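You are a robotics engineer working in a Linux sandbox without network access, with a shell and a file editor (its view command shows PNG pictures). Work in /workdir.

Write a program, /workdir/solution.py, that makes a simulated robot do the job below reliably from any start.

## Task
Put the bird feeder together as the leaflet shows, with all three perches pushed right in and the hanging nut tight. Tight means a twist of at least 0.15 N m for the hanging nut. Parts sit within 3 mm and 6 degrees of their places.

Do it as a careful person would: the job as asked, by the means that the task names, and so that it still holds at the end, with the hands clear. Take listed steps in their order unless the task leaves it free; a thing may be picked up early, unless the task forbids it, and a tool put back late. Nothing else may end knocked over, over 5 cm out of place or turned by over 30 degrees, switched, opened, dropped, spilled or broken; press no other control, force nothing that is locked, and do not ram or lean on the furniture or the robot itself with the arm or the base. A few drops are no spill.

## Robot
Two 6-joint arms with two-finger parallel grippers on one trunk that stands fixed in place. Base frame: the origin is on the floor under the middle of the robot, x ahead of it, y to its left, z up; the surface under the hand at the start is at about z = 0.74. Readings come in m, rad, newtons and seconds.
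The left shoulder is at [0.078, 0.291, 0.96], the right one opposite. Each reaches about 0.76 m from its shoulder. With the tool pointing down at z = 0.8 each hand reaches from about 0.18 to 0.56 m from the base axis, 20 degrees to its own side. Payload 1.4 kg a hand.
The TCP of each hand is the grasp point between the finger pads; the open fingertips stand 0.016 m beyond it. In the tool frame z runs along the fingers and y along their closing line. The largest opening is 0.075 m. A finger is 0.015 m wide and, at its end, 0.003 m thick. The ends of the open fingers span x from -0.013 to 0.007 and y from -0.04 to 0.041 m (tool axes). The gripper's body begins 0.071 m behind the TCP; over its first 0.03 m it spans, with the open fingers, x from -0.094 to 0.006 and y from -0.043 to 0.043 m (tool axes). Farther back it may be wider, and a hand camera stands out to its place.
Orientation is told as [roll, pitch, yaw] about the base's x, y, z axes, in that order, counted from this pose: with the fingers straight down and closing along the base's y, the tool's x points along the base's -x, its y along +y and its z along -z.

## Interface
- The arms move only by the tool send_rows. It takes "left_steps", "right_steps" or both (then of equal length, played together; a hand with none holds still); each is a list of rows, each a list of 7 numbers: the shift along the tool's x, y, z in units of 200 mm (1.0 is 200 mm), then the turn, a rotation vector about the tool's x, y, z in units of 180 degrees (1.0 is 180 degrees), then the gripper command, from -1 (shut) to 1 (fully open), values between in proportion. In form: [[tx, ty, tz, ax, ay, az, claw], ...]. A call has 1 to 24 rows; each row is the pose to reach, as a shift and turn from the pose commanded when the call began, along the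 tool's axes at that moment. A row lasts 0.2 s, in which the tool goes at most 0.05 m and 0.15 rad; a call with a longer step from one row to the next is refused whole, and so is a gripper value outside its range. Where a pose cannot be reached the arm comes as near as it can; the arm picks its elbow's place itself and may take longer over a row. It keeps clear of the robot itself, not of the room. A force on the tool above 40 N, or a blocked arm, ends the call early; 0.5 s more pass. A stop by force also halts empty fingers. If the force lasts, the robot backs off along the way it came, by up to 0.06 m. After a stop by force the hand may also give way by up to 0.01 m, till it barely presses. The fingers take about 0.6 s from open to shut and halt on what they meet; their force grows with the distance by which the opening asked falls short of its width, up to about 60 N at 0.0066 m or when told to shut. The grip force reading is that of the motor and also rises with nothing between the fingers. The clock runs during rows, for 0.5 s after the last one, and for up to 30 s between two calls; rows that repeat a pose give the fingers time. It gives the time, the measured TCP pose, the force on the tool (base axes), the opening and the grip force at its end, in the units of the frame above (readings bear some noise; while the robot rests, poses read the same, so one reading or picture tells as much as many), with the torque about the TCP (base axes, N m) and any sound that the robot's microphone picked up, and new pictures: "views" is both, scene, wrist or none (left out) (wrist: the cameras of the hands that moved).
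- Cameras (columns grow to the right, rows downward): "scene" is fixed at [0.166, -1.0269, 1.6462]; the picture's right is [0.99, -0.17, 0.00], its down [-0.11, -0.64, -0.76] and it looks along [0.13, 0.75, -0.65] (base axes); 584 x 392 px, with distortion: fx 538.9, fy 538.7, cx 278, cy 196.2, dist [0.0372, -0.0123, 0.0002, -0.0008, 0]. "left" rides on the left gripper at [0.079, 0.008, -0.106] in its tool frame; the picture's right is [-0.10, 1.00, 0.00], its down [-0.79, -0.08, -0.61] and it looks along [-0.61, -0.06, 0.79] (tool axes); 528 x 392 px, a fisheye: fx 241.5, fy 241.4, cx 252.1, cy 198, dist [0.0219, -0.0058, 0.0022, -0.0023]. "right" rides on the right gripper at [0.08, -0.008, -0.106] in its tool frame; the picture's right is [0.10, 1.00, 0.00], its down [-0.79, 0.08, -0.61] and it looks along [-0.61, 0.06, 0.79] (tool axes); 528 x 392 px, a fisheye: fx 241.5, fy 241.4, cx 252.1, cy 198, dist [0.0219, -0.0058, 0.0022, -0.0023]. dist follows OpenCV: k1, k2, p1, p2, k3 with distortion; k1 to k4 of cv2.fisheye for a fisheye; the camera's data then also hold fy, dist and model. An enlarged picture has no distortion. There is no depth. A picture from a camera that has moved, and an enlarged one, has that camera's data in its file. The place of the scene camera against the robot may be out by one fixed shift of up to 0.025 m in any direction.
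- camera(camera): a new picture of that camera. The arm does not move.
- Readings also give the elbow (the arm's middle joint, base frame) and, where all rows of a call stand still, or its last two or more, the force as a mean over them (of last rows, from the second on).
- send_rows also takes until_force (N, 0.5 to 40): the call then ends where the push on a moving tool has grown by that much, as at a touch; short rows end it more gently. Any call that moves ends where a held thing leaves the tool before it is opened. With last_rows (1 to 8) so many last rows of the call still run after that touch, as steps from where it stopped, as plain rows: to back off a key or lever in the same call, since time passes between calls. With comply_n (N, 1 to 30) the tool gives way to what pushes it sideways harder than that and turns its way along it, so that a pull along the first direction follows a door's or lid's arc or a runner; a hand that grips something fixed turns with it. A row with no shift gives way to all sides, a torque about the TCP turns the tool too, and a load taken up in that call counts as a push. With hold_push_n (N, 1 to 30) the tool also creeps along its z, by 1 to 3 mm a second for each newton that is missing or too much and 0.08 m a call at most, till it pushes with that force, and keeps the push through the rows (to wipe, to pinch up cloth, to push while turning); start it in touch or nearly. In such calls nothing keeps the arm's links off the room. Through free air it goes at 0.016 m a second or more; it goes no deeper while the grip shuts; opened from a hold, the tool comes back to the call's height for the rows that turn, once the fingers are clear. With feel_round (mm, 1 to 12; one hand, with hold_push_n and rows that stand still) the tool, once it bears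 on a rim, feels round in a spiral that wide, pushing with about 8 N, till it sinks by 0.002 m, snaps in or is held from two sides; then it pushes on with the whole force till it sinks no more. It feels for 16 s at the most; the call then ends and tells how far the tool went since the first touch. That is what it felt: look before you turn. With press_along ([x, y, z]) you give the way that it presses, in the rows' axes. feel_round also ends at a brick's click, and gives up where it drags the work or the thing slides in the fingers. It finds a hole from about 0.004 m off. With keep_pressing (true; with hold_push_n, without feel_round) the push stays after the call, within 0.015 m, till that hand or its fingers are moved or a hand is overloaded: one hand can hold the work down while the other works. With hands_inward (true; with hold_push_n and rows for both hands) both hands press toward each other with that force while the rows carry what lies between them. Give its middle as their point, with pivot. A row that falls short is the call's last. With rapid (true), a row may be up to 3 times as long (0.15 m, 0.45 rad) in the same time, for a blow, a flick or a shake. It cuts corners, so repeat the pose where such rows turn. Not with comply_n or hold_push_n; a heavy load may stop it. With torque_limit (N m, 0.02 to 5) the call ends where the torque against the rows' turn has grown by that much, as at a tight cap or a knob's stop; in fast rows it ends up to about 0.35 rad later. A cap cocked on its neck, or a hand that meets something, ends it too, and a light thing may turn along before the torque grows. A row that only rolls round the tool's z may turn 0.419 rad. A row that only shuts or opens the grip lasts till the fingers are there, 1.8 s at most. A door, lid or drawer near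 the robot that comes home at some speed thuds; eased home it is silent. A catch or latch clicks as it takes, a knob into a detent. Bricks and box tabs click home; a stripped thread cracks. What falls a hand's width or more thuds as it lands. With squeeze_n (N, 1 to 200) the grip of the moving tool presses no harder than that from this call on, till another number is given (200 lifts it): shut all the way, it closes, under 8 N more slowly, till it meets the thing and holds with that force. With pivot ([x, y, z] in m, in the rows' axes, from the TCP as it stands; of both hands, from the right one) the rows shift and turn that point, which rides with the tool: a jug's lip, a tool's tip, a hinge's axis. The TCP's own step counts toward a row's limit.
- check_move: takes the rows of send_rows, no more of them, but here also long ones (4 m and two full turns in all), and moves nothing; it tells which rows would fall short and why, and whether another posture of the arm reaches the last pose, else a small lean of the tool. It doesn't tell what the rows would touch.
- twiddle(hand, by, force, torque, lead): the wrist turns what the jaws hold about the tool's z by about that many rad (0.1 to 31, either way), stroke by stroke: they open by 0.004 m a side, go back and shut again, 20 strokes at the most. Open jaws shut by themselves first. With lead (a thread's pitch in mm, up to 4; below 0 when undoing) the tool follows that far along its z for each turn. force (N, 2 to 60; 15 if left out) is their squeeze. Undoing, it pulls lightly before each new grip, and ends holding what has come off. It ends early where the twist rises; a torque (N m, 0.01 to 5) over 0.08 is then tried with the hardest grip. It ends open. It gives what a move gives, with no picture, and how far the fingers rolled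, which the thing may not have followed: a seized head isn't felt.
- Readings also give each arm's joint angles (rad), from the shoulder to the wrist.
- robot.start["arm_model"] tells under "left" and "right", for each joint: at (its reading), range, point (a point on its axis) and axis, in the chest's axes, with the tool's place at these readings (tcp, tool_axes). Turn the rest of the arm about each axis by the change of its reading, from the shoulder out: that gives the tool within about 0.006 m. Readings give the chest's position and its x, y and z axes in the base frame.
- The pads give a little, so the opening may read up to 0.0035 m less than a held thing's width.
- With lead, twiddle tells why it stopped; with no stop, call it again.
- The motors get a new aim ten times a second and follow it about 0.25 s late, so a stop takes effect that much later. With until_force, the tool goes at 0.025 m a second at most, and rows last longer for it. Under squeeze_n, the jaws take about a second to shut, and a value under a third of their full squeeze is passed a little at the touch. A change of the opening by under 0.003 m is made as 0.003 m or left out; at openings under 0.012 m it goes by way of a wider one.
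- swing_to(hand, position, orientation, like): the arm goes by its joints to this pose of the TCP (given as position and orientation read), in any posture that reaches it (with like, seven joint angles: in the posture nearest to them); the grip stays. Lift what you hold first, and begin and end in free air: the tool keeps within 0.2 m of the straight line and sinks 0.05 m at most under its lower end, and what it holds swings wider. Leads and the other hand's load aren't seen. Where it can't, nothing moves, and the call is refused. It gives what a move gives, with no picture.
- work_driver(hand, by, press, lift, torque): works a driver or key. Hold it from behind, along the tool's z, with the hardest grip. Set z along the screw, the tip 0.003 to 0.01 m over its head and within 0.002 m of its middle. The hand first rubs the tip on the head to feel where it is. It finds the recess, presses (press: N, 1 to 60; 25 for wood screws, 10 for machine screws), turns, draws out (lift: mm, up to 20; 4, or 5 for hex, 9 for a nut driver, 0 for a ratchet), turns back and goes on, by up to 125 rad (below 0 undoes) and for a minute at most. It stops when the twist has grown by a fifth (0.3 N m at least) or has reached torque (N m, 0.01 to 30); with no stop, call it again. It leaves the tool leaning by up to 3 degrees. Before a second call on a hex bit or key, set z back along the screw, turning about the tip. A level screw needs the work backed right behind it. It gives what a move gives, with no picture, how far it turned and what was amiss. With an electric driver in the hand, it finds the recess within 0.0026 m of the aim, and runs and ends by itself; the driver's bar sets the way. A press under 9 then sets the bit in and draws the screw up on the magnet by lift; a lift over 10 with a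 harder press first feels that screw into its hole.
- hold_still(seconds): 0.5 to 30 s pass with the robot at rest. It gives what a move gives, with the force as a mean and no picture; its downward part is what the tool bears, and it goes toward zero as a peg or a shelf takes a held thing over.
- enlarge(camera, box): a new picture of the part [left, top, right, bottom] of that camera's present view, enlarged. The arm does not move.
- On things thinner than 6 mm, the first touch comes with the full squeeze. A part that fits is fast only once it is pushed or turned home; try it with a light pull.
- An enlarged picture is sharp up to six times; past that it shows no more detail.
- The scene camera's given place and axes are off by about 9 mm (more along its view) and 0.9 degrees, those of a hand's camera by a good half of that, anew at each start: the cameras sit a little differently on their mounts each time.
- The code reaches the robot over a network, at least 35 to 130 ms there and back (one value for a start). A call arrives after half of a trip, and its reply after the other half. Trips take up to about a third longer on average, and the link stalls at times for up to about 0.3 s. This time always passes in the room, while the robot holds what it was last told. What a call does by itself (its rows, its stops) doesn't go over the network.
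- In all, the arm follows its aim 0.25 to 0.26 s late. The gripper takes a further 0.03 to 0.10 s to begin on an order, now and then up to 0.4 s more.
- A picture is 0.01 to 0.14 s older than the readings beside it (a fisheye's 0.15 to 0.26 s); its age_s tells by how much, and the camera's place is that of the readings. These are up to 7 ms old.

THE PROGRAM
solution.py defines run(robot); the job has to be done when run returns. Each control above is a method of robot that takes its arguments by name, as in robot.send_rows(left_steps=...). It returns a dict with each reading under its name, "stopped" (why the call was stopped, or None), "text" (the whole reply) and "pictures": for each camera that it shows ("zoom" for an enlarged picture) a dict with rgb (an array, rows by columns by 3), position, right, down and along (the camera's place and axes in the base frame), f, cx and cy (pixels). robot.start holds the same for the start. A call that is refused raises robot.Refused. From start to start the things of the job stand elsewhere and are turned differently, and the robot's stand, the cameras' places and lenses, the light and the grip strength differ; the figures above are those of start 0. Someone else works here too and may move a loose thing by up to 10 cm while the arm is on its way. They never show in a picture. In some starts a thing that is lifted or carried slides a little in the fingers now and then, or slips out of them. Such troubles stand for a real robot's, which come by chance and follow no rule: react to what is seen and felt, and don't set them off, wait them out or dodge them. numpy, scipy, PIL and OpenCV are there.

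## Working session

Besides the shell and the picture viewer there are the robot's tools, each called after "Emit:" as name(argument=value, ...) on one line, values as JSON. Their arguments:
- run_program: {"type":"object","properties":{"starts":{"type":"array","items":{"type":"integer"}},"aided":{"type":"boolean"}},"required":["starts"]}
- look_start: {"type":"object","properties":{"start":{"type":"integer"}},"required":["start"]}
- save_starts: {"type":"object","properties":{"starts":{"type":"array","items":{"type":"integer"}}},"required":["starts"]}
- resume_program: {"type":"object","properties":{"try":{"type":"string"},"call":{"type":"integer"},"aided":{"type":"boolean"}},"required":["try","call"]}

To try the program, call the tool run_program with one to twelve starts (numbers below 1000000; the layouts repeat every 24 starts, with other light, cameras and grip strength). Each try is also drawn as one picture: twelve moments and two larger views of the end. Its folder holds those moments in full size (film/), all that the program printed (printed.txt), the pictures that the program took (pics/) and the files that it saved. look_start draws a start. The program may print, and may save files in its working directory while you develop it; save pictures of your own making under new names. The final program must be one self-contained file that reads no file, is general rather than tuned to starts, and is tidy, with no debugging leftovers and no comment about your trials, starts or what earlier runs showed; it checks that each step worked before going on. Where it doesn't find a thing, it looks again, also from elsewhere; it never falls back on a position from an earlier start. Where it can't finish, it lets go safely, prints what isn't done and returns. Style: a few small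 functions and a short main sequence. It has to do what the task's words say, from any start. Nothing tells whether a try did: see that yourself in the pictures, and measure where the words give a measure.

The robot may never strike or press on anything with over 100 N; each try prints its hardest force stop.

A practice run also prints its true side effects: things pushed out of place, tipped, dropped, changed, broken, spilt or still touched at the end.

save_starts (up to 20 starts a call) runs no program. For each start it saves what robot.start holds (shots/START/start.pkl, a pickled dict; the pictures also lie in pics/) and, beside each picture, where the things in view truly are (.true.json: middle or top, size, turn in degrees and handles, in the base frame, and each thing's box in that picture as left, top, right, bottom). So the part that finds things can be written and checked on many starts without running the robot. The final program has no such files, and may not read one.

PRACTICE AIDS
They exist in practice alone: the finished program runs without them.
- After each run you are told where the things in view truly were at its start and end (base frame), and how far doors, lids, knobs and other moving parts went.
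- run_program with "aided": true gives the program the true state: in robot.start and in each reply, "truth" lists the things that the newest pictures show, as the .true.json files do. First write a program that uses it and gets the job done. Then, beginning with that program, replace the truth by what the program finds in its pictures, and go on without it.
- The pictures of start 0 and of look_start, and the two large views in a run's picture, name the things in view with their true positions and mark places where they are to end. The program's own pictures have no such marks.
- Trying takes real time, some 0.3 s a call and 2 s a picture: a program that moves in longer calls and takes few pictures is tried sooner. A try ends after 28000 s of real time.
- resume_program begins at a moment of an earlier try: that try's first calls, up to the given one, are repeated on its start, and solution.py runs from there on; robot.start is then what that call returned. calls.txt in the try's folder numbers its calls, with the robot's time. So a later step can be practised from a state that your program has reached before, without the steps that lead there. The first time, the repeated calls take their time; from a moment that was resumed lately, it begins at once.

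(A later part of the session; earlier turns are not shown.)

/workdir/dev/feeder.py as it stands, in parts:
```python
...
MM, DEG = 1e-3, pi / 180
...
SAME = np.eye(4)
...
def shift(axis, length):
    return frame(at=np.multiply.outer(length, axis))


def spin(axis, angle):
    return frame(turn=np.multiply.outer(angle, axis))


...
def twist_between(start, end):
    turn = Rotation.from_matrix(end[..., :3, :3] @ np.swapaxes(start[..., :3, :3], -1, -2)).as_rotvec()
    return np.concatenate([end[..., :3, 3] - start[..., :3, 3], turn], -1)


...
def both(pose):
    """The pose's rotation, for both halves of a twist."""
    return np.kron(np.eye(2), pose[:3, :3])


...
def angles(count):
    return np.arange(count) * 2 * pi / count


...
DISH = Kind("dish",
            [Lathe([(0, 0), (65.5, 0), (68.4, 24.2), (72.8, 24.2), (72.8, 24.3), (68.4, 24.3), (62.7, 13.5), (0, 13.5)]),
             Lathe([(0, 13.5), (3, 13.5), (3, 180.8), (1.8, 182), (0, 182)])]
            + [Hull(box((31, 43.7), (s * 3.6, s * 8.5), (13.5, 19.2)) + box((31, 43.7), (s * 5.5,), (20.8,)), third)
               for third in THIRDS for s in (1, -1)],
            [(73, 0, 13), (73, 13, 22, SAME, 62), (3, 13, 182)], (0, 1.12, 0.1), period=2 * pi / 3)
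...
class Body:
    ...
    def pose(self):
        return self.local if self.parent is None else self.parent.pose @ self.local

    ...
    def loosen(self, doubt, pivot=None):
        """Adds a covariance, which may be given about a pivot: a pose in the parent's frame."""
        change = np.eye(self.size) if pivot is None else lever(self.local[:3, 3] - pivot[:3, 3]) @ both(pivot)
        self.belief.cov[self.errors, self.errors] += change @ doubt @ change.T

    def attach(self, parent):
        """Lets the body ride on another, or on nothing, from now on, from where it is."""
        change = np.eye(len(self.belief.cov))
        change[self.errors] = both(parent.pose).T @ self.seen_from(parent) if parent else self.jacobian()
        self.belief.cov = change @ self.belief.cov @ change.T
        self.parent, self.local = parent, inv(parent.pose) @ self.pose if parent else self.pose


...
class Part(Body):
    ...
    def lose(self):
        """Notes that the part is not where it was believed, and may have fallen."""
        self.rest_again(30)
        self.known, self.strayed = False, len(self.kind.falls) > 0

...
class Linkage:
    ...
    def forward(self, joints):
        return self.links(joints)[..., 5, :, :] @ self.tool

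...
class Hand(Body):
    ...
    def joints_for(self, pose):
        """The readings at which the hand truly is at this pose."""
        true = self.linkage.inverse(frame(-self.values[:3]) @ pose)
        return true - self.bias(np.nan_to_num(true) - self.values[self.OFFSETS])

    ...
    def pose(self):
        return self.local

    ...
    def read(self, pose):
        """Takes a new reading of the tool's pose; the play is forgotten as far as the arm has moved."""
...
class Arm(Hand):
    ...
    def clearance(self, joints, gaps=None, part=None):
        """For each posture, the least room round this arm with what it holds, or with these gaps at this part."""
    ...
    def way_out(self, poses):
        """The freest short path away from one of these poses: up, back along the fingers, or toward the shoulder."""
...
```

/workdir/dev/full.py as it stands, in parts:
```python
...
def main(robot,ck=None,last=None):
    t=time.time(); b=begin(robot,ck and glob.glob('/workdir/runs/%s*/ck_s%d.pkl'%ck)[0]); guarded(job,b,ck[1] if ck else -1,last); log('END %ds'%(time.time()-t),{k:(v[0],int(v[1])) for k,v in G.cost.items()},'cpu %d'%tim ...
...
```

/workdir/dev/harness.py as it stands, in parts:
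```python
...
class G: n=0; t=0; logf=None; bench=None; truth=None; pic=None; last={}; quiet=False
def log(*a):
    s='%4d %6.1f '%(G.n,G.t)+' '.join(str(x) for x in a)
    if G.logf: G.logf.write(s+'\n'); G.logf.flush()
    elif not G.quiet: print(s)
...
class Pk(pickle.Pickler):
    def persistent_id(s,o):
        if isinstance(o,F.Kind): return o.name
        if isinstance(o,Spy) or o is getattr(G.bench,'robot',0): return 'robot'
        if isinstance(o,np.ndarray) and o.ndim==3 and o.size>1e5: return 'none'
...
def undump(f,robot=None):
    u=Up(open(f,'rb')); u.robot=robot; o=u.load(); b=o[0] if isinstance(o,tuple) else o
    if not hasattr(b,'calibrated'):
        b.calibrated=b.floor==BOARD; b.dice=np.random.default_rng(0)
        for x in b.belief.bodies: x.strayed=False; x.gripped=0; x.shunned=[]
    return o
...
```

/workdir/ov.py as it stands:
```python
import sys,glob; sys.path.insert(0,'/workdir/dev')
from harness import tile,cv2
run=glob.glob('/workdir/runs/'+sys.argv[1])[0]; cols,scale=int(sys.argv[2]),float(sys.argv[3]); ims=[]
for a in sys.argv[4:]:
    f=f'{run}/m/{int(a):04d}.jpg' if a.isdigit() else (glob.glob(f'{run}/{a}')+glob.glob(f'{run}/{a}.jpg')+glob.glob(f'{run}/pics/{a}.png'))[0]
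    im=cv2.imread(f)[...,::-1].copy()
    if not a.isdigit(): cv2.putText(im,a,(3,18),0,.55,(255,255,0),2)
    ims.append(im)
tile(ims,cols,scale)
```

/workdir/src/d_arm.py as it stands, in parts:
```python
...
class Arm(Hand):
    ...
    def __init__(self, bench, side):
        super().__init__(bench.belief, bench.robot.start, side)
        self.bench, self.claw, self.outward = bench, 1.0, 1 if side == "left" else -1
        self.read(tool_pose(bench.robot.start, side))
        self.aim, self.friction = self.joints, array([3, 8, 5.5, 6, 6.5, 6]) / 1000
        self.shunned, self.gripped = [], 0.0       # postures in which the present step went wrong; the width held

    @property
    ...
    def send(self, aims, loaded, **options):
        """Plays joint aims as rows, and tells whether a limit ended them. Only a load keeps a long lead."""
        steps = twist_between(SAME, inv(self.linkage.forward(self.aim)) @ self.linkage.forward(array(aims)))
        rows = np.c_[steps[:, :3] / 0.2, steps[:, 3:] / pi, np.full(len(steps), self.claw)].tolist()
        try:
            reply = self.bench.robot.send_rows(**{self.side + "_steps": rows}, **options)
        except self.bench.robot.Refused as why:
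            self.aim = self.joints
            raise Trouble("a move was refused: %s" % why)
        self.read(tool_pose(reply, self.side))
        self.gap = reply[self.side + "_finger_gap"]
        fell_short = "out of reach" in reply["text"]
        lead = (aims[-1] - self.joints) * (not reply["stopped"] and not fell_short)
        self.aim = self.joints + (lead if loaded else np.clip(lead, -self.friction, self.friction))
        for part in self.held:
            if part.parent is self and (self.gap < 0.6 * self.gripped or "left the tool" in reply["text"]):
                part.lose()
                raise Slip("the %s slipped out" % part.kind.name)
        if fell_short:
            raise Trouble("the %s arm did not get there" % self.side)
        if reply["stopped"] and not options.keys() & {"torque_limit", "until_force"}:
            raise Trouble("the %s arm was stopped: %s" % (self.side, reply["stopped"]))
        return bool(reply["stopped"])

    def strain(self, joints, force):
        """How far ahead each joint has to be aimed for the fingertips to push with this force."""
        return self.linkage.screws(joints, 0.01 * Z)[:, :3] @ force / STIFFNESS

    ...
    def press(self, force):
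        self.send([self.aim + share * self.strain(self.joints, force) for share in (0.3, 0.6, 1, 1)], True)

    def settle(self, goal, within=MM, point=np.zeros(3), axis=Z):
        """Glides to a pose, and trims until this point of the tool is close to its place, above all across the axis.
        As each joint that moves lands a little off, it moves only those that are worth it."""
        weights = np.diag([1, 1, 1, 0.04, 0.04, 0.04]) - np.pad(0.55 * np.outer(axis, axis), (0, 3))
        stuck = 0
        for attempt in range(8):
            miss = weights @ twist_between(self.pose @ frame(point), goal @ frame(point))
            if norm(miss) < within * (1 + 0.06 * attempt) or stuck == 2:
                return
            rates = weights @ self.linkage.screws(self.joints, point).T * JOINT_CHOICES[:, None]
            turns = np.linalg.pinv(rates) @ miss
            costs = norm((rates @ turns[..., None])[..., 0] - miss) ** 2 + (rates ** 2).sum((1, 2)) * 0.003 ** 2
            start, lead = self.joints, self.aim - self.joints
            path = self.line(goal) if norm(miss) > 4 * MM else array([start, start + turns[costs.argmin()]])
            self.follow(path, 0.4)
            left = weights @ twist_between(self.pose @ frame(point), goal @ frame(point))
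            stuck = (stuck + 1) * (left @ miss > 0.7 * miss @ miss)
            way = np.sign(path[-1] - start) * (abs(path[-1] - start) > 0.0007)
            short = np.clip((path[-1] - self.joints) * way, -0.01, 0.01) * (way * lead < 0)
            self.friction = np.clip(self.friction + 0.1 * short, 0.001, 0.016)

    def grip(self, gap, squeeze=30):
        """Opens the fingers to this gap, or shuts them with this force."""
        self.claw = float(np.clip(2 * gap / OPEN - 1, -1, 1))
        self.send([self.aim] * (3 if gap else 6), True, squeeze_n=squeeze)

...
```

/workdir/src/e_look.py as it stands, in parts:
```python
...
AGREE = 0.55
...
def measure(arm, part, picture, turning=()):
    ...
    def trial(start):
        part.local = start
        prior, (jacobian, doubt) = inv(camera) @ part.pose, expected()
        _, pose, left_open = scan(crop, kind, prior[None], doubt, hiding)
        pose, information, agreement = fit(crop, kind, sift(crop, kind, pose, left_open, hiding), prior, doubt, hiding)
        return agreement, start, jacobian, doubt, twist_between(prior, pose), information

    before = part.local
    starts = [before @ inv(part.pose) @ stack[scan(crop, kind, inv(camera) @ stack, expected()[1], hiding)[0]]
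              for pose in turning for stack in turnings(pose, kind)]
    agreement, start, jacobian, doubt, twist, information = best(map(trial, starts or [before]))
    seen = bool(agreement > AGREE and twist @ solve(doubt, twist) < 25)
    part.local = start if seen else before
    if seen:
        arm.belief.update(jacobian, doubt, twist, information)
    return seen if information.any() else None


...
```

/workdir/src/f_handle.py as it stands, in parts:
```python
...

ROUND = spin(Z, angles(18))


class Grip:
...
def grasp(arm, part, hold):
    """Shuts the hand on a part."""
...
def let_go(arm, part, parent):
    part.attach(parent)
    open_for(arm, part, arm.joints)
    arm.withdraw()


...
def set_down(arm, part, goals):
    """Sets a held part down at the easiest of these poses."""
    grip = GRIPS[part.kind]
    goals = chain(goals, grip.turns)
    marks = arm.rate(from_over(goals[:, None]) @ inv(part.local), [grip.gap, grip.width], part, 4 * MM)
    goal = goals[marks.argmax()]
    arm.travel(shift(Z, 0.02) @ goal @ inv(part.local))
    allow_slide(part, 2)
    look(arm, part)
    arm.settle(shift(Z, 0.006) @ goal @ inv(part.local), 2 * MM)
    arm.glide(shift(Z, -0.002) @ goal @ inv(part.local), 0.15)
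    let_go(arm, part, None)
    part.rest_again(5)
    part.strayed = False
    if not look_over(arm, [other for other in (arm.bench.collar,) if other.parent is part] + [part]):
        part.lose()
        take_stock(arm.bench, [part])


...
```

```bash
cd /workdir; grep -E '!!|at \[|perch out|> plan|set_down|pick_up|REFUSED|reply|END|Error|force|sink failed|TRUE|MARK|seat|wiggle|probe|truth|examine|leant' runs/071*/log.txt | grep -v "None \['stops so far" | cut -c1-210 | head -150
```

```text
  49  107.5    truth [('dish', 0.0, 0, 0)]
  55  107.5 > examine tube
  70  127.7 > examine roof
 113  209.7    truth [('dish', 0.0, 0, 0)]
 113  209.7 MARK s0 call 113
 128  225.0 > examine perch
 134  235.6 > examine perch
 140  247.7 > examine perch
 147  269.8 > pick_up_fallen tube [0.293, 0.11, 0.788] [-0.24  0.01  0.97]
 158  295.3 > set_down left tube [[0.0, 0.0, 1.0], [0.36, 0.12, 0.75]]
 177  337.0 > set_down left dish [[0.0, 0.0, 1.0], [0.41, 0.29, 0.75]]
 201  385.6 > set_down right cone [[0.0, 0.0, 1.0], [0.44, 0.07, 0.75]]
 210  404.1 > plan cone left 0.41 125s
 222  423.5 !! injected drop cone from dish [ 43. -90. 177.]
 223  424.8   reply send_rows None ['heard: thud']
 225  427.4    TRUE seed cone [0.467, 0.213, 0.762] 0 believed False [0.422, 0.267, 0.762] tilt 0
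 225  427.4 !! trouble: the cone slipped out
 225  427.4    at [('attempt', 1967), ('do_step', 1958), ('stack', 1847), ('watch_near', 1280), ('watch', 1266), ('try_travel', 994), ('follow', 823), ('<genexpr>', 823), ('send', 796)]
 237  438.6 > examine cone
 243  454.1 > plan cone left 0.33 0s
 276  507.1    seat cone [ 0.5  0.2 -0.2]
 277  507.1    truth [('dish', 0.0, 0, 0), ('cone', 1.0, 13, 0)]
 277  507.1 MARK s1 call 277
 287  515.1 > plan collar left 0.58 0s
 302  544.4 !! injected drop collar from dish [ 36. 116.  94.]
 305  547.5    TRUE port collar [0.456, 0.415, 0.781] 7 believed False [0.429, 0.406, 0.778] tilt 0
 305  547.5 !! trouble: the collar slipped out
 305  547.5    at [('attempt', 1967), ('do_step', 1958), ('stack', 1847), ('watch_near', 1280), ('watch', 1266), ('try_travel', 994), ('follow', 823), ('<genexpr>', 823), ('send', 796)]
 316  556.4 > examine collar
 322  582.5 > plan collar left 0.44 0s
 359  645.8    seat collar [ 0.2  0.2 -0.2]
 360  645.8    truth [('dish', 0.0, 0, 0), ('cone', 1.0, 13, 0), ('coll', 8.0, 13, 0)]
 360  645.8 MARK s2 call 360
 369  654.4 > plan perch left 0.44 0s
 409  723.9    seat perch [-0.9 -0.3  0.4]
 409  723.9    perch out 0.4
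 410  723.9    truth [('dish', 0.0, 0, 0), ('cone', 1.0, 13, 0), ('coll', 8.1, 13, 0), ('perc', 67.2, 27, 94)]
 410  723.9 MARK s3 call 410
 430  775.6 > set_down left dish [[0.0, 0.0, 1.0], [0.44, 0.01, 0.75]]
 439  795.8 REFUSED send_rows row 1 steps farther than a row can; nothing moved
 439  795.8 !! trouble: a move was refused: row 1 steps farther than a row can; nothing moved
 439  795.8    at [('attempt', 1967), ('do_step', 1958), ('fit_perch', 1763), ('prepare', 1666), ('arrange', 1631), ('set_down', 1589), ('let_go', 1560), ('withdraw', 913), ('follow', 823), ('<genexpr>', 823), 
 447  801.4 > plan perch right 0.63 0s
 485  856.1    seat perch [-0.7  0.1  0.4]
 485  856.1    perch out 0.4
 486  856.1    truth [('dish', 0.0, 0, 0), ('cone', 1.0, 13, 0), ('coll', 8.5, 13, 0), ('perc', 67.1, 27, 94), ('perc', 66.7, 26, 94)]
 486  856.1 MARK s4 call 486
 504  895.7 > set_down left dish [[0.0, 0.0, 1.0], [0.43, -0.01, 0.75]]
 516  920.6 > plan perch right 0.44 100s
 528  938.2 !! injected drop perch from dish [  45. -101.   55.]
 531  941.1    TRUE perch [0.489, -0.094, 0.755] 90 believed False [0.481, -0.079, 0.763] tilt 90
 531  941.1 !! trouble: the perch slipped out
 531  941.1    at [('attempt', 1967), ('do_step', 1958), ('fit_perch', 1766), ('watch_near', 1280), ('watch', 1266), ('try_travel', 994), ('follow', 823), ('<genexpr>', 823), ('send', 796)]
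 539  950.4 > examine perch
 544  961.4 > plan perch right 0.14 45s
 583 1056.7    seat perch [-0.7 -0.1  1. ]
 583 1056.7    perch out 1.0
 584 1056.7    truth [('dish', 0.0, 0, 0), ('cone', 1.0, 13, 0), ('coll', 8.5, 13, 0), ('perc', 67.5, 27, 94), ('perc', 68.2, 26, 94), ('perc', 66.4, 25, 94)]
 584 1056.7 MARK s5 call 584
 590 1066.6 > plan tube left 1.00 0s
 607 1094.3 !! injected drop tube from dish [-25.  66. 218.]
 608 1095.6   reply send_rows None ['heard: thud']
 610 1100.5    TRUE seed tube [0.39, 0.14, 0.777] 90 believed False [0.378, 0.019, 0.792] tilt 0
 610 1100.5 !! trouble: the tube slipped out
 610 1100.5    at [('attempt', 1967), ('do_step', 1958), ('stack', 1850), ('travel', 984), ('try_travel', 994), ('follow', 823), ('<genexpr>', 823), ('send', 796)]
 617 1109.6 > examine tube
 620 1113.7 > examine tube
 626 1123.1 > examine tube
 633 1138.8 > pick_up_fallen tube [0.379, 0.136, 0.777] [-0.36  0.93 -0.  ]
 644 1160.4 > set_down left tube [[0.0, 0.0, 1.0], [0.35, 0.14, 0.75]]
 655 1185.4 > plan tube left 1.00 0s
 694 1244.9    seat tube [-0.3  0.3  0.1]
 695 1244.9    truth [('dish', 0.0, 0, 0), ('coll', 9.5, 13, 0), ('perc', 67.4, 27, 94), ('perc', 68.2, 25, 94), ('perc', 67.0, 25, 94), ('tube', 1.0, 63, 0)]
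 695 1244.9 MARK s6 call 695
 713 1308.2 > set_down left dish [[0.0, 0.0, 1.0], [0.37, 0.09, 0.75]]
 720 1321.8 REFUSED send_rows row 1 steps farther than a row can; nothing moved
 720 1321.8 !! trouble: a move was refused: row 1 steps farther than a row can; nothing moved
 720 1321.8    at [('attempt', 1967), ('do_step', 1958), ('stack', 1839), ('prepare', 1666), ('arrange', 1631), ('set_down', 1589), ('let_go', 1560), ('withdraw', 913), ('follow', 823), ('<genexpr>', 823), ('se
 726 1326.5 > plan roof right 0.71 0s
 762 1379.6    sink failed
 762 1379.6    wiggle
 765 1388.6    sink failed
 765 1388.6    probe
 769 1392.9    sink failed
 773 1397.2    sink failed
 782 1407.4    probe True [-0.3 -2.7  0. ]
 790 1416.6    seat roof [ 1.7 -1.1 -2.6]
 791 1416.6    truth [('dish', 0.0, 0, 0), ('cone', 1.0, 13, 0), ('coll', 8.2, 13, 0), ('perc', 68.6, 25, 94), ('perc', 69.6, 26, 95), ('perc', 70.8, 24, 95), ('tube', 1.0, 63, 0), ('roof', 1.0, 139, 0)]
 791 1416.6 MARK s7 call 791
 795 1423.0 > plan nut right 0.27 0s
 814 1456.9 !! injected drop nut from dish [ 12. -59. 208.]
 815 1458.1   reply send_rows None ['heard: thud']
 817 1460.2    TRUE hanging nut [0.397, -0.082, 0.758] 110 believed False [0.344, 0.104, 0.758] tilt 110
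 817 1460.2 !! trouble: the nut slipped out
 817 1460.2    at [('attempt', 1967), ('do_step', 1958), ('stack', 1850), ('travel', 984), ('try_travel', 994), ('follow', 823), ('<genexpr>', 823), ('send', 796)]
 823 1470.2 > examine nut
 829 1490.0 > plan nut right 0.38 0s
 867 1546.3    seat nut [ 0.1 -0.3 -0.1]
 868 1546.3    truth [('dish', 0.0, 0, 0), ('coll', 8.2, 13, 0), ('perc', 68.6, 25, 94), ('perc', 69.9, 26, 95), ('perc', 74.0, 21, 97), ('tube', 0.0, 63, 0), ('roof', 0.0, 139, 0), ('nut', 0.0, 178, 0)]
 874 1560.9    truth [('dish', 0.0, 0, 0), ('coll', 8.2, 13, 0), ('perc', 68.6, 25, 94), ('perc', 69.9, 26, 95), ('perc', 74.0, 21, 97), ('tube', 0.0, 63, 0), ('roof', 0.0, 139, 0), ('nut', 0.0, 178, 0)]
 874 1560.9 MARK end call 874
 874 1560.9 END 2284s {'send_rows': (487, 1449), 'enlarge': (339, 372), 'camera': (48, 47)} cpu 426
```

```bash
cd /workdir; grep -E "truth|perch out" runs/057*/log.txt | cut -c1-230 | sed -E "s/\('(dish|cone|coll|tube|roof)'[^)]*\),? ?//g"; grep -E "see . perch" runs/065*/log.txt | tail -9 | cut -c1-120;  awk '$1>=420 && $1<=441' runs/071*/log.txt | cut -c1-200; awk '$1>=704 && $1<=791' runs/071*/log.txt | cut -c1-150
```

```text
 121  213.3    truth []
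 197  323.6    truth []
 243  385.8    perch out 0.2
 244  385.8    truth [('perc', 67.1, 28, 94)]
 309  466.8    perch out 0.4
 310  466.8    truth [('perc', 68.4, 28, 94), ('perc', 67.1, 28, 94)]
 387  585.2    perch out 0.5
 388  585.2    truth [('perc', 68.2, 27, 94), ('perc', 67.5, 27, 94), ('perc', 65.8, 27, 94)]
 435  648.1    truth [('perc', 68.0, 27, 94), ('perc', 66.5, 27, 94), ('perc', 67.1, 27, 94), ]
 507  765.0    truth [('perc', 68.0, 26, 94), ('perc', 67.2, 27, 94), ('perc', 67.5, 27, 94), ]
 575  854.4    truth [('perc', 67.1, 26, 94), ('perc', 67.1, 27, 94), ('perc', 67.5, 27, 94), ('nut', 0.0, 178, 0)]
 708 1161.8    truth [('perc', 67.9, 26, 94), ('perc', 67.2, 26, 94), ('perc', 67.4, 27, 94), ('nut', 0.0, 172, 0)]
 722 1182.2    perch out 0.6
 723 1182.2    truth [('perc', 67.2, 27, 94), ('perc', 67.2, 26, 94), ('perc', 67.4, 27, 94), ('nut', 0.0, 172, 0)]
 736 1204.5    perch out 0.3
 737 1204.5    truth [('perc', 67.2, 27, 94), ('perc', 66.0, 27, 93), ('perc', 67.4, 27, 94), ('nut', 0.0, 172, 0)]
 749 1225.3    perch out 0.3
 750 1225.3    truth [('perc', 67.2, 27, 94), ('perc', 66.0, 27, 93), ('perc', 67.4, 27, 94), ('nut', 0.0, 172, 0), ('ga
 388  685.0 see R perch ok agree 0.96 chi 0.1 size 199 [-0.   0.   0.1  0.1 -0.   0.1] 0.2s
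 395  692.9 see L perch ok agree 0.89 chi 3.4 size 180 [ 0.8  0.1  0.2 -0.3  0.1  0.7] 0.1s
 406  710.8 see R perch ok agree 0.92 chi 1.8 size 185 [-0.3 -0.4  0.5  2.8 -1.7  1. ] 0.2s
 718 1313.7 see L perch ok agree 0.97 chi 3.2 size 200 [ 0.7  0.5  0.4 -0.6 -0.3  0.3] 0.2s
 725 1326.0 see L perch ok agree 0.91 chi 1.0 size 176 [ 0.3  0.4  0.6 -1.8 -0.9 -0.5] 0.2s
 732 1339.8 see L perch ok agree 0.97 chi 6.3 size 179 [ 0.6 -0.2  0.1  0.   0.9 -1. ] 0.3s
 738 1349.6 see L perch ok agree 0.94 chi 2.2 size 136 [ 1.4  0.4  1.2  0.2  3.  -2.7] 0.2s
 744 1362.1 see R perch ok agree 0.99 chi 1.4 size 175 [ 0.5  0.3 -0.2 -0.1  0.   0.2] 0.1s
 753 1375.4 see R perch ok agree 0.96 chi 2.5 size 182 [-0.1 -0.3  0.7  3.2 -2.1  1. ] 0.2s
 422  764.5 see L dish ok agree 0.88 chi 2.2 size 200 [-1.6  0.3 -0.6  0.2  0.2 -0.1] 0.3s
 424  766.7 see L dish ok agree 0.86 chi 0.6 size 200 [-0.1  0.1 -0.1  0.1  0.  -0.1] 0.6s
 427  772.3    grip l 0.0054 [-0.2, -0.4, 0.4]
 430  775.6 see L dish ok agree 0.89 chi 3.2 size 195 [ 3.9  2.   2.8  0.4 -1.1 -1.7] 0.4s
 430  775.6 > set_down left dish [[0.0, 0.0, 1.0], [0.44, 0.01, 0.75]]
 433  787.2 see L dish ok agree 0.93 chi 0.2 size 189 [-0.2  0.2  0.4 -0.1 -0.1  0.8] 0.4s
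 438  794.3 > let_go 
 439  795.8 REFUSED send_rows row 1 steps farther than a row can; nothing moved
 439  795.8 !! trouble: a move was refused: row 1 steps farther than a row can; nothing moved
 439  795.8    at [('attempt', 1967), ('do_step', 1958), ('fit_perch', 1763), ('prepare', 1666), ('arrange', 1631), ('set_down', 1589), ('let_go', 1560), ('withdraw', 913), ('follow', 823), ('<genexpr
 704 1296.1 see L dish ok agree 0.79 chi 4.5 size 200 [-1.4 -2.1  0.6 -0.3  0.2  0. ] 0.4s
 706 1298.4 see L dish ok agree 0.85 chi 2.7 size 200 [-0.3 -0.8  0.5 -0.2  0.1  0.1] 0.4s
 710 1304.9    grip l 0.005 [-1.6, 1.0, -1.1]
 713 1308.2 see L dish ok agree 0.86 chi 1.8 size 200 [ 1.6 -3.1  1.2 -1.5 -0.5 -0.8] 0.5s
 713 1308.2 > set_down left dish [[0.0, 0.0, 1.0], [0.37, 0.09, 0.75]]
 715 1313.2 see L dish ok agree 0.82 chi 1.4 size 200 [ 6.3 -4.5 -0.1 -1.6 -2.  -1. ] 0.8s
 719 1320.3 > let_go 
 720 1321.8 REFUSED send_rows row 1 steps farther than a row can; nothing moved
 720 1321.8 !! trouble: a move was refused: row 1 steps farther than a row can; nothing moved
 720 1321.8    at [('attempt', 1967), ('do_step', 1958), ('stack', 1839), ('prepare', 1666), ('arrange', 1631), ('set_down', 1589), ('let_go', 1560), 
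 723 1326.5 see L dish NO agree 0.14 chi 28.2 size 200 [11.5  1.8  1.3  0.2 -1.1  0.8] 0.4s
 724 1326.5 see L dish ok agree 0.75 chi 24.5 size 157 [-49.7  24.4 -12.5   2.    2.2 -12.5] 0.8s
 725 1326.5 see R roof ok agree 0.89 chi 3.1 size 177 [ 0.4  0.6 -0.6  0.1 -0.1 -0. ] 0.3s
 726 1326.5 see R nut ok agree 0.89 chi 0.2 size 74 [-0.2  0.   0.3 -0.   0.  -0.1] 0.3s
 726 1326.5 > sweep []
 726 1326.5 > plan roof right 0.71 0s
 726 1326.5 > grasp right roof
 729 1336.4 see R roof ok agree 0.95 chi 3.6 size 178 [-1.4 -1.4 -0.7 -0.1  0.2 -0.2] 0.2s
 731 1338.5 see R roof ok agree 0.94 chi 0.7 size 191 [-0.4  0.3  0.1  0.   0.  -0.1] 0.3s
 734 1344.3    grip r 0.0252 [0.1, 0.1, 0.4]
 737 1347.2 see R roof ok agree 0.95 chi 1.2 size 181 [-0.4  0.3 -1.3 -0.4  0.6 -0.1] 0.2s
 740 1354.4 see R collar NO agree 0.35 chi 19.9 size 175 [-18.2   3.5  -2.4   0.2   0.9  -0.4] 0.7s
 741 1354.4 see R collar NO agree 0.50 chi 9.3 size 156 [-19.3   8.1  -7.4   1.8   2.4   5.9] 0.8s
 742 1354.4 see R dish NO agree 0.72 chi 33.4 size 200 [-19.8   7.9  -5.1   0.6   1.4  -1.1] 0.6s
 743 1354.4 see R dish ok agree 0.66 chi 6.6 size 200 [-19.7   8.5  -6.1  -0.2   1.1   9.8] 0.6s
 744 1354.4 see R rod NO agree 0.86 chi 27.5 size 108 [ 4.8 -0.9  0.2  0.3  0.8 -0.1] 0.2s
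 745 1360.7 > enter 
 748 1363.3 see R roof ok agree 0.83 chi 0.1 size 192 [ 0.   0.   0.  -0.1 -0.1 -0. ] 0.2s
 749 1363.3 see R collar NO agree 0.37 chi 9.2 size 178 [-1.8 -3.7 -2.7  0.1  0.4 -2.4] 0.5s
 750 1363.3 see R collar NO agree 0.50 chi 1.9 size 157 [-3.5 -0.4 -5.7  1.3  2.6 -4.1] 0.7s
 751 1363.3 see R dish ok agree 0.79 chi 7.2 size 200 [-3.5 -0.8 -3.2  0.1  0.5 -0.5] 0.5s
 752 1363.3 see R rod NO agree 0.00 chi 0.0 size 170 [0. 0. 0. 0. 0. 0.] 0.1s
 753 1369.5 > watch_across 
 755 1373.2 see L collar NO agree 0.42 chi 22.9 size 200 [-2.1  0.1 -5.4  0.7  0.4 -0.8] 0.6s
 756 1373.2 see L collar ok agree 0.72 chi 2.5 size 186 [-3.  -0.9 -6.7  1.4  1.9 -3.2] 0.7s
 757 1373.2 see L dish ok agree 0.65 chi 9.0 size 200 [-1.7 -1.  -3.9  0.5  1.6  0.6] 0.4s
 758 1373.2 see L rod ok agree 0.69 chi 1.1 size 122 [ 0.3  0.   0.   0.  -0.   0. ] 0.1s
 759 1373.2 see L roof ok agree 0.56 chi 4.5 size 178 [-0.3  1.   0.1  0.1 -0.5 -0. ] 0.2s
 761 1378.6    sink from [  1.2   1.7 174.8  -0.5  -1.5  -0. ] doubt 0.83
 762 1379.6    sink want 168.8 [ -1.9   1.1 174.4   0.8  -0.6  -0. ] [1.1, 0.9, 4.1]
 762 1379.6    sink failed
 762 1379.6    wiggle
 764 1387.5    sink from [ -2.3   1.  173.5   0.1   0.1   0.4] doubt 0.96
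 765 1388.6    sink want 167.5 [ -0.5  -0.7 173.4   0.3   0.2  -0.2] [0.0, 0.4, 9.1]
 765 1388.6    sink failed
 765 1388.6    probe
 768 1391.8    sink from [  0.2  -0.4 173.9   0.2  -0.3   0.3] doubt 0.99
 769 1392.9    sink want 167.9 [  0.2  -0.  173.4   0.3  -0.2   0.3] [-0.8, 0.9, 7.0]
 769 1392.9    sink failed
 772 1396.0    sink from [  0.4  -0.6 173.3   0.1  -0.2   0.3] doubt 1.02
 773 1397.2    sink want 167.3 [  0.6   0.5 172.7  -0.   -0.   -0.1] [-2.7, -1.1, 4.5]
 773 1397.2    sink failed
 779 1404.2    sink from [ -2.2  -4.5 174.   -0.2   0.2  -0.5] doubt 1.20
 780 1405.3    sink want 168.0 [  3.1   0.6 169.8   0.3  -0.3  -0.3] [0.3, 0.1, 0.4]
 781 1406.4    sink want 162.0 [  1.2  -0.4 159.2   0.1  -0.2   0.1] [0.7, 1.9, -0.3]
 782 1407.4    sink want 154.0 [  2.9   0.9 148.3  -0.1   0.   -0.1] [1.4, 1.2, -0.7]
 782 1407.4    probe True [-0.3 -2.7  0. ]
 784 1412.2    sink from [  0.5  -1.5 146.7   0.1  -0.    0.1] doubt 1.27
 785 1413.2    sink want 140.7 [  2.9   1.2 139.3   0.1  -0.2  -0.3] [0.2, 2.5, -0.9]
 785 1413.2 > let_go 
 787 1416.6 > confirm 
 788 1416.6 see R dish ok agree 0.81 chi 8.0 size 200 [-3.6  0.6 -2.9 -0.1  0.5 -0.1] 0.5s
 789 1416.6 see R roof NO agree 0.86 chi 30.1 size 174 [ 3.2 -1.9 -4.1  1.8  1.3 -0.3] 0.2s
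 790 1416.6 see R roof ok agree 0.89 chi 1.1 size 148 [ 3.3 -2.2 -3.8  1.9  1.4 -0.3] 0.2s
 790 1416.6    seat roof [ 1.7 -1.1 -2.6]
 791 1416.6    truth [('dish', 0.0, 0, 0), ('cone', 1.0, 13, 0), ('coll', 8.2, 13, 0), ('perc', 68.6, 25, 94), ('perc', 69.6, 26, 95), ('perc', 70.8, 
 791 1416.6 MARK s7 call 791
```

```bash
cd /workdir; cat > /tmp/t.py <<'E'
import sys; sys.path.insert(0,'/workdir/dev')
from harness import *
for n in (433,715):
    b,side,i,ref,a=undump('/workdir/runs/071_start38/m/%04d.pkl'%n); arm=getattr(b,side)
    print('joints',arm.joints,'aim',arm.aim-arm.joints,'again',arm.joints_for(arm.pose)-arm.joints,'limits',arm.linkage.limits.T,'fr',arm.friction*1e3)
    print(arm.pose.round(3))
    arm.read(arm.linkage.forward(arm.joints_for(shift(Z,-.022)@arm.pose))); b.dish.attach(None); arm.gap=.038; arm.aim=arm.joints
    p=arm.way_out([arm.pose]); print((p[[0,1,2,-1]]-arm.joints).round(3), arm.clearance(arm.joints[None]))
E
python3 /tmp/t.py; sed -n '438,442p;716,724p' runs/071*/calls.txt
```

```text
joints [ 0.66  0.51  1.44  0.67  1.65 -0.09] aim [ 0.   -0.01 -0.   -0.   -0.01  0.01] again [-0.  0. -0.  0. -0. -0.] limits [[-2.58 -1.54  0.03 -1.54  0.03 -2.06]
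 [ 3.02  2.06  3.05  1.54  3.11  2.06]] fr [ 3.24 13.84  9.28  6.19  7.21  6.28]
[[-0.66  0.65  0.38  0.44]
 [ 0.6   0.76 -0.25  0.03]
 [-0.45  0.06 -0.89  0.92]
 [ 0.    0.    0.    1.  ]]
[[-0.    0.   -0.    0.   -0.   -0.  ]
 [-0.   -0.   -0.01  0.01 -0.   -0.  ]
 [-0.   -0.01 -0.02  0.02 -0.   -0.  ]
 [-0.   -0.02 -0.15  0.17 -0.   -0.  ]] [0.01]
joints [0.62 0.09 1.9  0.7  1.65 0.09] aim [ 0.   -0.01 -0.01 -0.01  0.01 -0.  ] again [-0.  0.  0.  0. -0. -0.] limits [[-2.58 -1.54  0.03 -1.54  0.03 -2.06]
 [ 3.02  2.06  3.05  1.54  3.11  2.06]] fr [ 3.48 14.5  10.93  5.55  8.48  7.22]
[[-0.81  0.48  0.34  0.35]
 [ 0.44  0.88 -0.2   0.1 ]
 [-0.39 -0.01 -0.92  0.94]
 [ 0.    0.    0.    1.  ]]
[[-0.    0.    0.    0.   -0.   -0.  ]
 [-0.   -0.   -0.01  0.01 -0.   -0.  ]
 [-0.   -0.01 -0.02  0.02 -0.   -0.  ]
 [-0.   -0.03 -0.15  0.18 -0.   -0.  ]] [0.01]
438 794.3 s send_rows
439 795.8 s send_rows
440 797.6 s send_rows
441 801.4 s send_rows
442 801.6 s enlarge
716 1315.9 s send_rows
717 1317.6 s send_rows
718 1318.6 s send_rows
719 1320.3 s send_rows
720 1321.8 s send_rows
721 1323.2 s send_rows
722 1326.5 s send_rows
723 1326.6 s enlarge
724 1327.3 s enlarge
```

```bash
cd /workdir; awk '$1>=439 && $1<=462' runs/071*/log.txt | cut -c1-170;  awk '$1>=177 && $1<=186' runs/071*/log.txt | cut -c1-170; awk '$1>=504 && $1<=516' runs/071*/log.txt | cut -c1-170; python3 ov.py '071*' 4 .7 433 442 443 715 723 724 742 743
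```

```text
 439  795.8 REFUSED send_rows row 1 steps farther than a row can; nothing moved
 439  795.8 !! trouble: a move was refused: row 1 steps farther than a row can; nothing moved
 439  795.8    at [('attempt', 1967), ('do_step', 1958), ('fit_perch', 1763), ('prepare', 1666), ('arrange', 1631), ('set_down', 1589), ('let_go', 1560), ('withdraw', 913
 442  801.4 see L dish ok agree 0.78 chi 7.9 size 200 [-2.7  4.5 -2.9  0.3  0.2  0.2] 0.4s
 443  801.4 see R roof ok agree 0.89 chi 5.1 size 179 [ 0.4  0.8 -0.7  0.1 -0.1 -2.8] 0.2s
 444  801.4 see L tube ok agree 0.87 chi 5.6 size 80 [ 1.6 -1.3  1.  -0.2 -0.1  0. ] 0.2s
 445  801.4 see R perch ok agree 0.97 chi 0.8 size 127 [-0.1  0.1 -0.2 -0.  -0.   0.1] 0.1s
 446  801.4 see R perch ok agree 0.95 chi 0.5 size 114 [-0.3 -0.2  0.4 -0.  -0.1  0. ] 0.1s
 447  801.4 see R nut NO agree 0.00 chi 0.0 size 74 [-0.  0. -0. -0.  0. -0.] 0.1s
 447  801.4 > sweep []
 447  801.4 > plan perch right 0.63 0s
 447  801.4 > grasp right perch
 450  808.8 see R perch ok agree 0.91 chi 1.6 size 200 [1.  0.9 0.5 0.  0.1 0.2] 0.2s
 452  810.9 see R perch ok agree 0.92 chi 1.6 size 200 [ 0.5  0.6 -0.1 -0.1  0.2  0.1] 0.2s
 454  814.9    grip r 0.0104 [0.2, -1.0, 2.4]
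 456  816.7 see R perch ok agree 0.94 chi 0.6 size 200 [ 0.8  0.2  0.8 -0.   0.5 -0.1] 0.1s
 458  819.7 see R collar ok agree 0.82 chi 3.3 size 200 [-0.8 -1.3 -0.8 -0.5  0.   0.5] 0.6s
 459  819.7 see R dish ok agree 0.82 chi 1.3 size 92 [0.1 0.4 0.1 0.  0.  0. ] 0.2s
 461  825.5 > enter 
 177  337.0 see L dish ok agree 0.92 chi 0.5 size 196 [ 0.   1.1  0.  -0.  -0.2  0.6] 0.3s
 177  337.0 > set_down left dish [[0.0, 0.0, 1.0], [0.41, 0.29, 0.75]]
 180  343.2 see L dish ok agree 0.91 chi 0.1 size 195 [ 0.1 -0.9 -0.1 -0.4 -0.1 -0.6] 0.3s
 184  348.6 > let_go 
 504  895.7 see L dish ok agree 0.86 chi 7.0 size 193 [10.2 -0.5  3.1 -0.3 -2.7 -3. ] 0.4s
 504  895.7 > set_down left dish [[0.0, 0.0, 1.0], [0.43, -0.01, 0.75]]
 507  902.3 see L dish ok agree 0.92 chi 1.5 size 185 [ 0.5 -4.3  0.1 -1.5 -0.1 -3. ] 0.4s
 509  906.4 > let_go 
 514  914.2 see L collar ok agree 0.81 chi 3.4 size 166 [-1.4  4.3 -0.  -0.3  0.3 -0.8] 0.5s
 515  914.2 see L dish ok agree 0.77 chi 10.8 size 200 [ 0.4 -0.4  0.5 -0.2  0.1  0. ] 0.5s
 516  920.6 > plan perch right 0.44 100s
 516  920.6 > grasp right perch
```

View /workdir/pics/m.png

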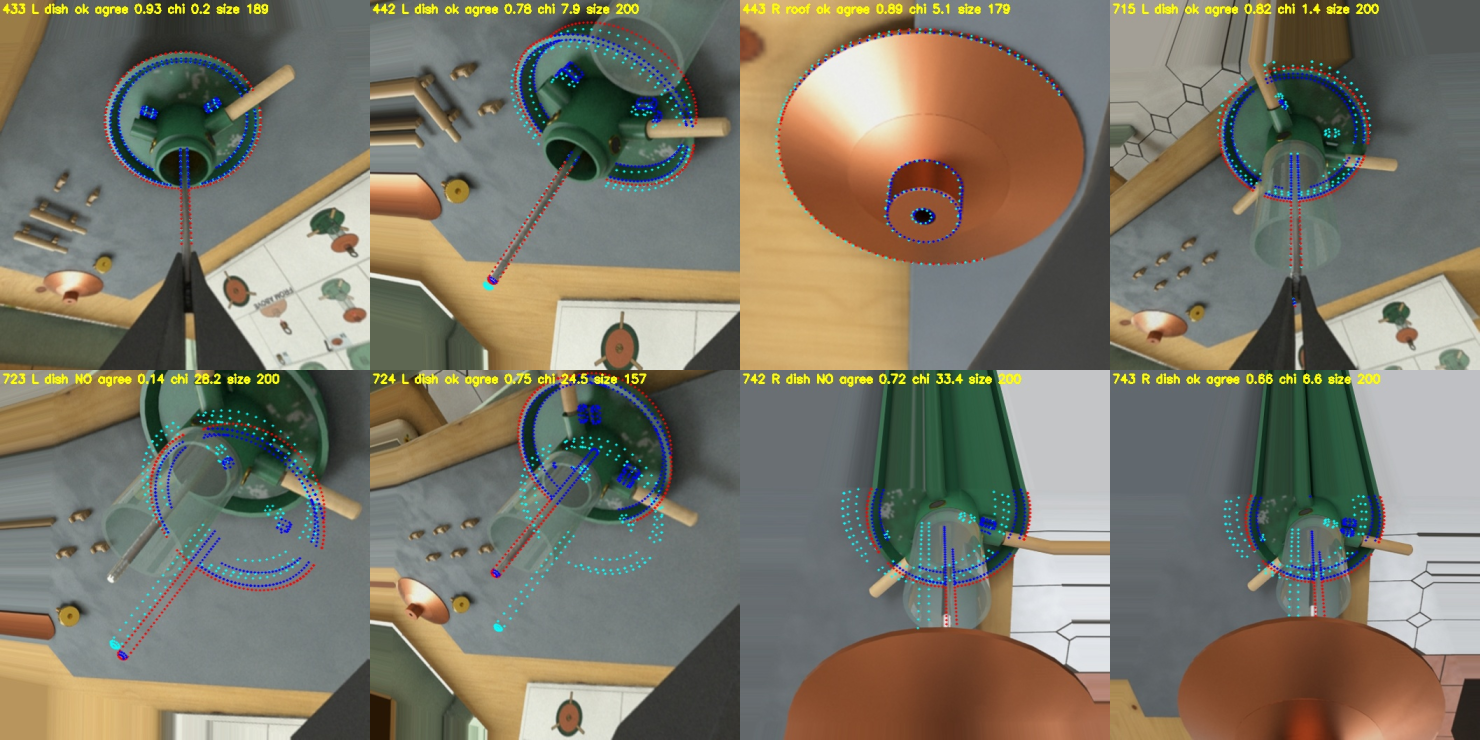

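```bash
cd /workdir; cat > solution.py <<'E'
import sys; sys.path.insert(0,'/workdir/dev')
import full
from full import *
_s=F.Arm.send
def s(self,aims,loaded,**k):
    a0,j0=self.aim,self.joints
    try: return _s(self,aims,loaded,**k)
    finally: log('   send',len(aims),'aim0-j0',((a0-j0)*1e3).round(),'first-aim0',((aims[0]-a0)*1e3).round(),'last-j0',((aims[-1]-j0)*1e3).round(),'last-j',((aims[-1]-self.joints)*1e3).round(),G.reply[self.side+'_force'],G.reply[self.side+'_wrist_torque'],self.gap)
F.Arm.send=s
def stop(*a): raise SystemError
def run(robot):
    F.grasp0=F.grasp
    def g(arm,part,hold):
        if part.kind is PERCH: stop()
        return F.grasp0(arm,part,hold)
    F.grasp=g
    full.main(robot,('071',3),4)
E
```

```text
(no output)
```

Emit:
resume_program(try="071_start38", call=410, aided=true)

```text
start 38: the program ran to its end; ended at 798 s after 38 calls; force stops 0; side effects: none; picture: runs/072_start38/film.png
truly, at the start (base frame, m): feeder dish middle [0.511, 0.084, 0.84], turned 113.0 degrees; seed cone middle [0.372, 0.009, 0.762], turned -27.0 degrees; port collar middle [0.484, 0.429, 0.778], turned -168.0 degrees; perch middle [0.421, -0.115, 0.763], turned -90.0 degrees; perch middle [0.421, -0.175, 0.763], turned -90.0 degrees; perch middle [0.421, -0.235, 0.763], turned -90.0 degrees; seed tube middle [0.301, 0.114, 0.788], turned -61.0 degrees; feeder roof middle [0.524, -0.358, 0.765], turned -94.0 degrees; hanging nut middle [0.526, -0.254, 0.758], turned 16.0 degrees; bird feeder parts board middle [0.49, 0.055, 0.751], turned -90.0 degrees; coffee bean beaker middle [0.49, -0.7, 0.92], turned 90.0 degrees; sponge middle [0.635, -0.605, 0.896]
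truly, at the end (base frame, m): feeder dish middle [0.447, 0.014, 0.84], turned 50.0 degrees; seed cone middle [0.447, 0.014, 0.776], turned 80.0 degrees; port collar middle [0.439, 0.011, 0.792], turned -70.0 degrees; perch middle [0.459, 0.08, 0.785], turned 171.0 degrees; perch middle [0.421, -0.175, 0.763], turned -90.0 degrees; perch middle [0.421, -0.235, 0.763], turned -90.0 degrees; seed tube middle [0.371, 0.124, 0.791], turned -49.0 degrees; feeder roof middle [0.524, -0.358, 0.765], turned -94.0 degrees; hanging nut middle [0.527, -0.254, 0.758], turned 15.0 degrees; bird feeder parts board middle [0.49, 0.055, 0.751], turned -90.0 degrees; coffee bean beaker middle [0.49, -0.7, 0.92], turned 90.0 degrees; sponge middle [0.635, -0.605, 0.896]
439 trouble: a move was refused: row 1 steps farther than a row can; nothing moved
t
    r=_att(action,b,*a); truth(b); return r
  File "/workdir/dev/feeder.py", line 1967, in attempt
    action(bench, *details)
    ~~~~~~^^^^^^^^^^^^^^^^^
  File "/workdir/dev/feeder.py", line 1958, in do_step
    step(bench, part)
    ~~~~^^^^^^^^^^^^^
  File "/workdir/dev/feeder.py", line 1764, in fit_perch
    pick(arm, perch, hold)
    ~~~~^^^^^^^^^^^^^^^^^^
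  File "/workdir/dev/feeder.py", line 1496, in pick
    grasp(arm, part, hold)
    ~~~~~^^^^^^^^^^^^^^^^^
  File "solution.py", line 14, in g
    if part.kind is PERCH: stop()
                           ~~~~^^
  File "solution.py", line 10, in stop
    def stop(*a): raise SystemError
                  ^^^^^^^^^^^^^^^^^
SystemError
```

```bash
cd /workdir; awk '$1>=427 && $1<=442' runs/072*/log.txt | cut -c1-260 | head -50
```

```text
 427  770.1    send 5 aim0-j0 [-0.  8.  2.  7.  5.  3.] first-aim0 [ -0. -25. -23.  15.  -0.  -0.] last-j0 [ -1. -31. -71.  86.   5.   3.] last-j [ -0. -32. -42.   9.  11.  -5.] [-0.2, -0.3, -10.2] [0.02, -0.28, 0.01] 0.0054
 428  771.8    send 5 aim0-j0 [ -0. -13.  -8.   6.   7.  -5.] first-aim0 [-0. -5. -8.  1.  1. -3.] last-j0 [ -0. -33. -43.   9.  12. -14.] last-j [ -1. -31. -21. -30.  13. -10.] [-0.9, -0.1, -11.1] [0.0, -0.1, 0.03] 0.0054
 429  771.8 see L dish ok agree 0.90 chi 1.5 size 195 [ 2.1  0.6  2.1  0.1 -0.5 -0.5] 0.3s
 429  771.8 > set_down left dish [[0.0, 0.0, 1.0], [0.44, 0.01, 0.75]]
 430  777.5    send 15 aim0-j0 [ -1. -12. -11.  -5.   7.  -6.] first-aim0 [  8.  41. -19.  -4. -23. -29.] last-j0 [  39.  434. -669.  100. -314. -706.] last-j [  1. -14.  32. -52. -10.  -4.] [-2.5, 0.1, -11.3] [-0.06, -0.13, 0.02] 0.0054
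 431  780.9    send 14 aim0-j0 [  1. -14.   9.  -6.  -7.  -4.] first-aim0 [ 22. -28.  46. -65.  -6.  -2.] last-j0 [ 489.  -45.  160. -212.  -77.  -45.] last-j [  7. -42.  13. -15. -51.  42.] [1.8, -1.1, -9.2] [-0.05, -0.01, 0.02] 0.0054
 432  780.9 see L dish ok agree 0.93 chi 0.3 size 190 [ 0.1  0.2  0.4 -0.1 -0.2  0.6] 0.4s
 433  783.2    send 5 aim0-j0 [  2. -12.   5.  -4.  -7.   7.] first-aim0 [  0.  -5.  11. -12. -10.   7.] last-j0 [  4. -29.  48. -63. -58.  45.] last-j [  4. -14.  14. -31. -34.  15.] [1.9, 0.5, -5.6] [0.0, 0.02, 0.01] 0.0054
 434  784.3    send 2 aim0-j0 [  3. -14.   9.  -6.  -7.   6.] first-aim0 [  2.   0.   5. -25. -27.   9.] last-j0 [  5. -14.  14. -31. -34.  15.] last-j [  5. -10.   7. -24. -33.  14.] [1.2, 0.4, -5.7] [0.11, 0.05, -0.03] 0.0054
 435  785.4    send 2 aim0-j0 [  3. -10.   7.  -6.  -7.   6.] first-aim0 [  2.  28. -18. -18. -26.   8.] last-j0 [  5.  17. -11. -24. -33.  14.] last-j [ -2.   7. -12.   4.  15.  -2.] [-4.2, 2.7, -9.5] [0.13, 0.0, 0.02] 0.0054
 436  786.4    send 2 aim0-j0 [-2.  7. -9.  4.  7. -2.] first-aim0 [ -6. -27.  -3.  11.  22. -13.] last-j0 [ -8. -20. -12.  15.  29. -14.] last-j [ -5. -17. -12.  13.  26.  -8.] [2.2, -1.9, -10.4] [-0.01, -0.02, 0.03] 0.0054
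 437  787.5    send 2 aim0-j0 [ -3. -13. -10.   6.   7.  -6.] first-aim0 [-1. -4. -2.  8. 19. -2.] last-j0 [ -5. -17. -12.  13.  26.  -8.] last-j [ -5. -17. -12.  13.   9.  -8.] [1.1, -0.6, -9.7] [-0.04, 0.0, 0.05] 0.0054
 438  789.1    send 5 aim0-j0 [ -3. -14. -10.   6.   7.  -6.] first-aim0 [ -0.   0.  23. -16.   0.  -0.] last-j0 [ -5. -12.  31. -28.   9.  -8.] last-j [ -2.  -7.  19. -16.  12.  -8.] [1.8, -2.2, -6.0] [-0.03, 0.11, -0.05] 0.0054
 438  789.1 > let_go 
 439  790.6    send 3 aim0-j0 [-2. -7. 10. -6.  7. -6.] first-aim0 [0. 0. 0. 0. 0. 0.] last-j0 [-2. -7. 10. -6.  7. -6.] last-j [-2. 29. 16. 86.  4. -5.] [-1.4, -0.5, -1.3] [0.04, -0.03, 0.0] 0.0385
 439  790.6 REFUSED send_rows row 1 steps farther than a row can; nothing moved
 439  790.6    send 6 aim0-j0 [-2. 29. 16. 86.  4. -5.] first-aim0 [ -0. -45. -46. -57.  -0.  -0.] last-j0 [  -2.    8. -180.  182.    4.   -5.] last-j [  -2.    8. -180.  182.    4.   -5.] [-1.4, -0.5, -1.3] [0.04, -0.03, 0.0] 0.0385
 439  790.6 !! trouble: a move was refused: row 1 steps farther than a row can; nothing moved
 439  790.6    at [('attempt', 1967), ('do_step', 1958), ('fit_perch', 1763), ('prepare', 1666), ('arrange', 1631), ('set_down', 1589), ('let_go', 1560), ('withdraw', 913), ('follow', 823), ('<genexpr>', 823), ('send', 787)]
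 440  791.9    send 2 aim0-j0 [0. 0. 0. 0. 0. 0.] first-aim0 [  -0.  -21. -149.  152.   -0.   -0.] last-j0 [  -0.  -21. -149.  152.   -0.   -0.] last-j [-3.  8.  9. 13. -2.  1.] [3.9, -1.9, 1.2] [0.01, -0.01, 0.02] 0.0385
 441  795.5    send 15 aim0-j0 [-3.  8.  9.  6. -2.  1.] first-aim0 [-29. -16.  33.  31.   8.  -8.] last-j0 [-759. -438.  413.  683.   35.  -46.] last-j [ 8. 10.  4. 21. 30. 12.] [0.8, -0.1, 1.6] [0.01, -0.02, 0.04] 0.0385
 442  795.5 see L dish ok agree 0.73 chi 11.7 size 200 [-4.4  3.6 -3.5  0.6  0.2 -0.1] 0.4s
```

```bash
cd /workdir; python3 - <<'E'
import sys; sys.path.insert(0,'dev'); from ed import *
sub('e_look.py','''        return agreement, start, jacobian, doubt, twist_between(prior, pose), information
''','''        return agreement, start, jacobian, doubt, twist_between(prior, pose), information
''','''    seen = bool(agreement > AGREE and twist @ solve(doubt, twist) < 25)
    part.local = start if seen else before
''','''    surprise, moved = twist @ solve(doubt, twist), both(camera) @ twist * [1, 1, 0, 0, 0, 0]
    if agreement > AGREE and 12 < surprise < 25 and not part.parent:        # the part was moved; the arm is not to blame
        part.loosen(np.outer(moved, moved))
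        agreement, start, jacobian, doubt, twist, information = trial(start)
    seen = bool(agreement > AGREE and twist @ solve(doubt, twist) < 25)
    part.local = start if seen else before
''')
sub('d_arm.py','''        steps = twist_between(SAME, inv(self.linkage.forward(self.aim)) @ self.linkage.forward(array(aims)))
''','''        way = np.vstack([self.aim, *aims])
        poses = self.linkage.forward(way + self.strain(way, self.burden * Z))
        steps = twist_between(SAME, inv(poses[0]) @ poses[1:])
''','''                part.lose()
                raise Slip''','''                self.burden = 0
                part.lose()
                raise Slip''',
'0.01 * Z)[:, :3] @ force','0.01 * Z)[..., :3] @ force',
'''        self.shunned, self.gripped = [], 0.0       # postures in which the present step went wrong; the width held
''','''        self.gripped, self.burden = 0.0, 0.0       # the width and the weight of what it holds
        self.shunned = []                          # postures in which the present step went wrong
''','''    def settle(self, goal, within=MM''','''    def bear(self, weight):
        """Takes up or gives back a weight on the spot, as the soft joints would else sag or spring back."""
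        aim = self.aim
        if weight != self.burden:
            self.press((weight - self.burden) * Z)
        self.aim, self.burden = aim, weight

    def settle(self, goal, within=MM''',
'self.send([self.aim] * (3 if gap else 6), True, squeeze_n=squeeze)','self.send([self.aim] * (3 if gap else 6), not gap, squeeze_n=squeeze)')
sub('f_handle.py','''    grasp(arm, part, hold)
    arm.settle(''','''    grasp(arm, part, hold)
    arm.bear(FEEDER_WEIGHT * (part.kind is DISH))
    arm.settle(''','''    part.attach(parent)
    open_for''','''    arm.bear(0)
    part.attach(parent)
    open_for''','''ROUND = spin(Z, angles(18))
''','''ROUND = spin(Z, angles(18))
FEEDER_WEIGHT = 10                                 # in newtons; the loose parts weigh next to nothing
''','''    arm.settle(shift(Z, 0.006) @ goal''','''    arm.settle(shift(Z, 0.009) @ goal''')
s=open('dev/harness.py').read()
s=s.replace("    return o\ndef mark","    for a in b.arms: a.burden=getattr(a,'burden',0)\n    return o\ndef mark")
open('dev/harness.py','w').write(s)
E
python3 build.py
```

```text
(no output)
```

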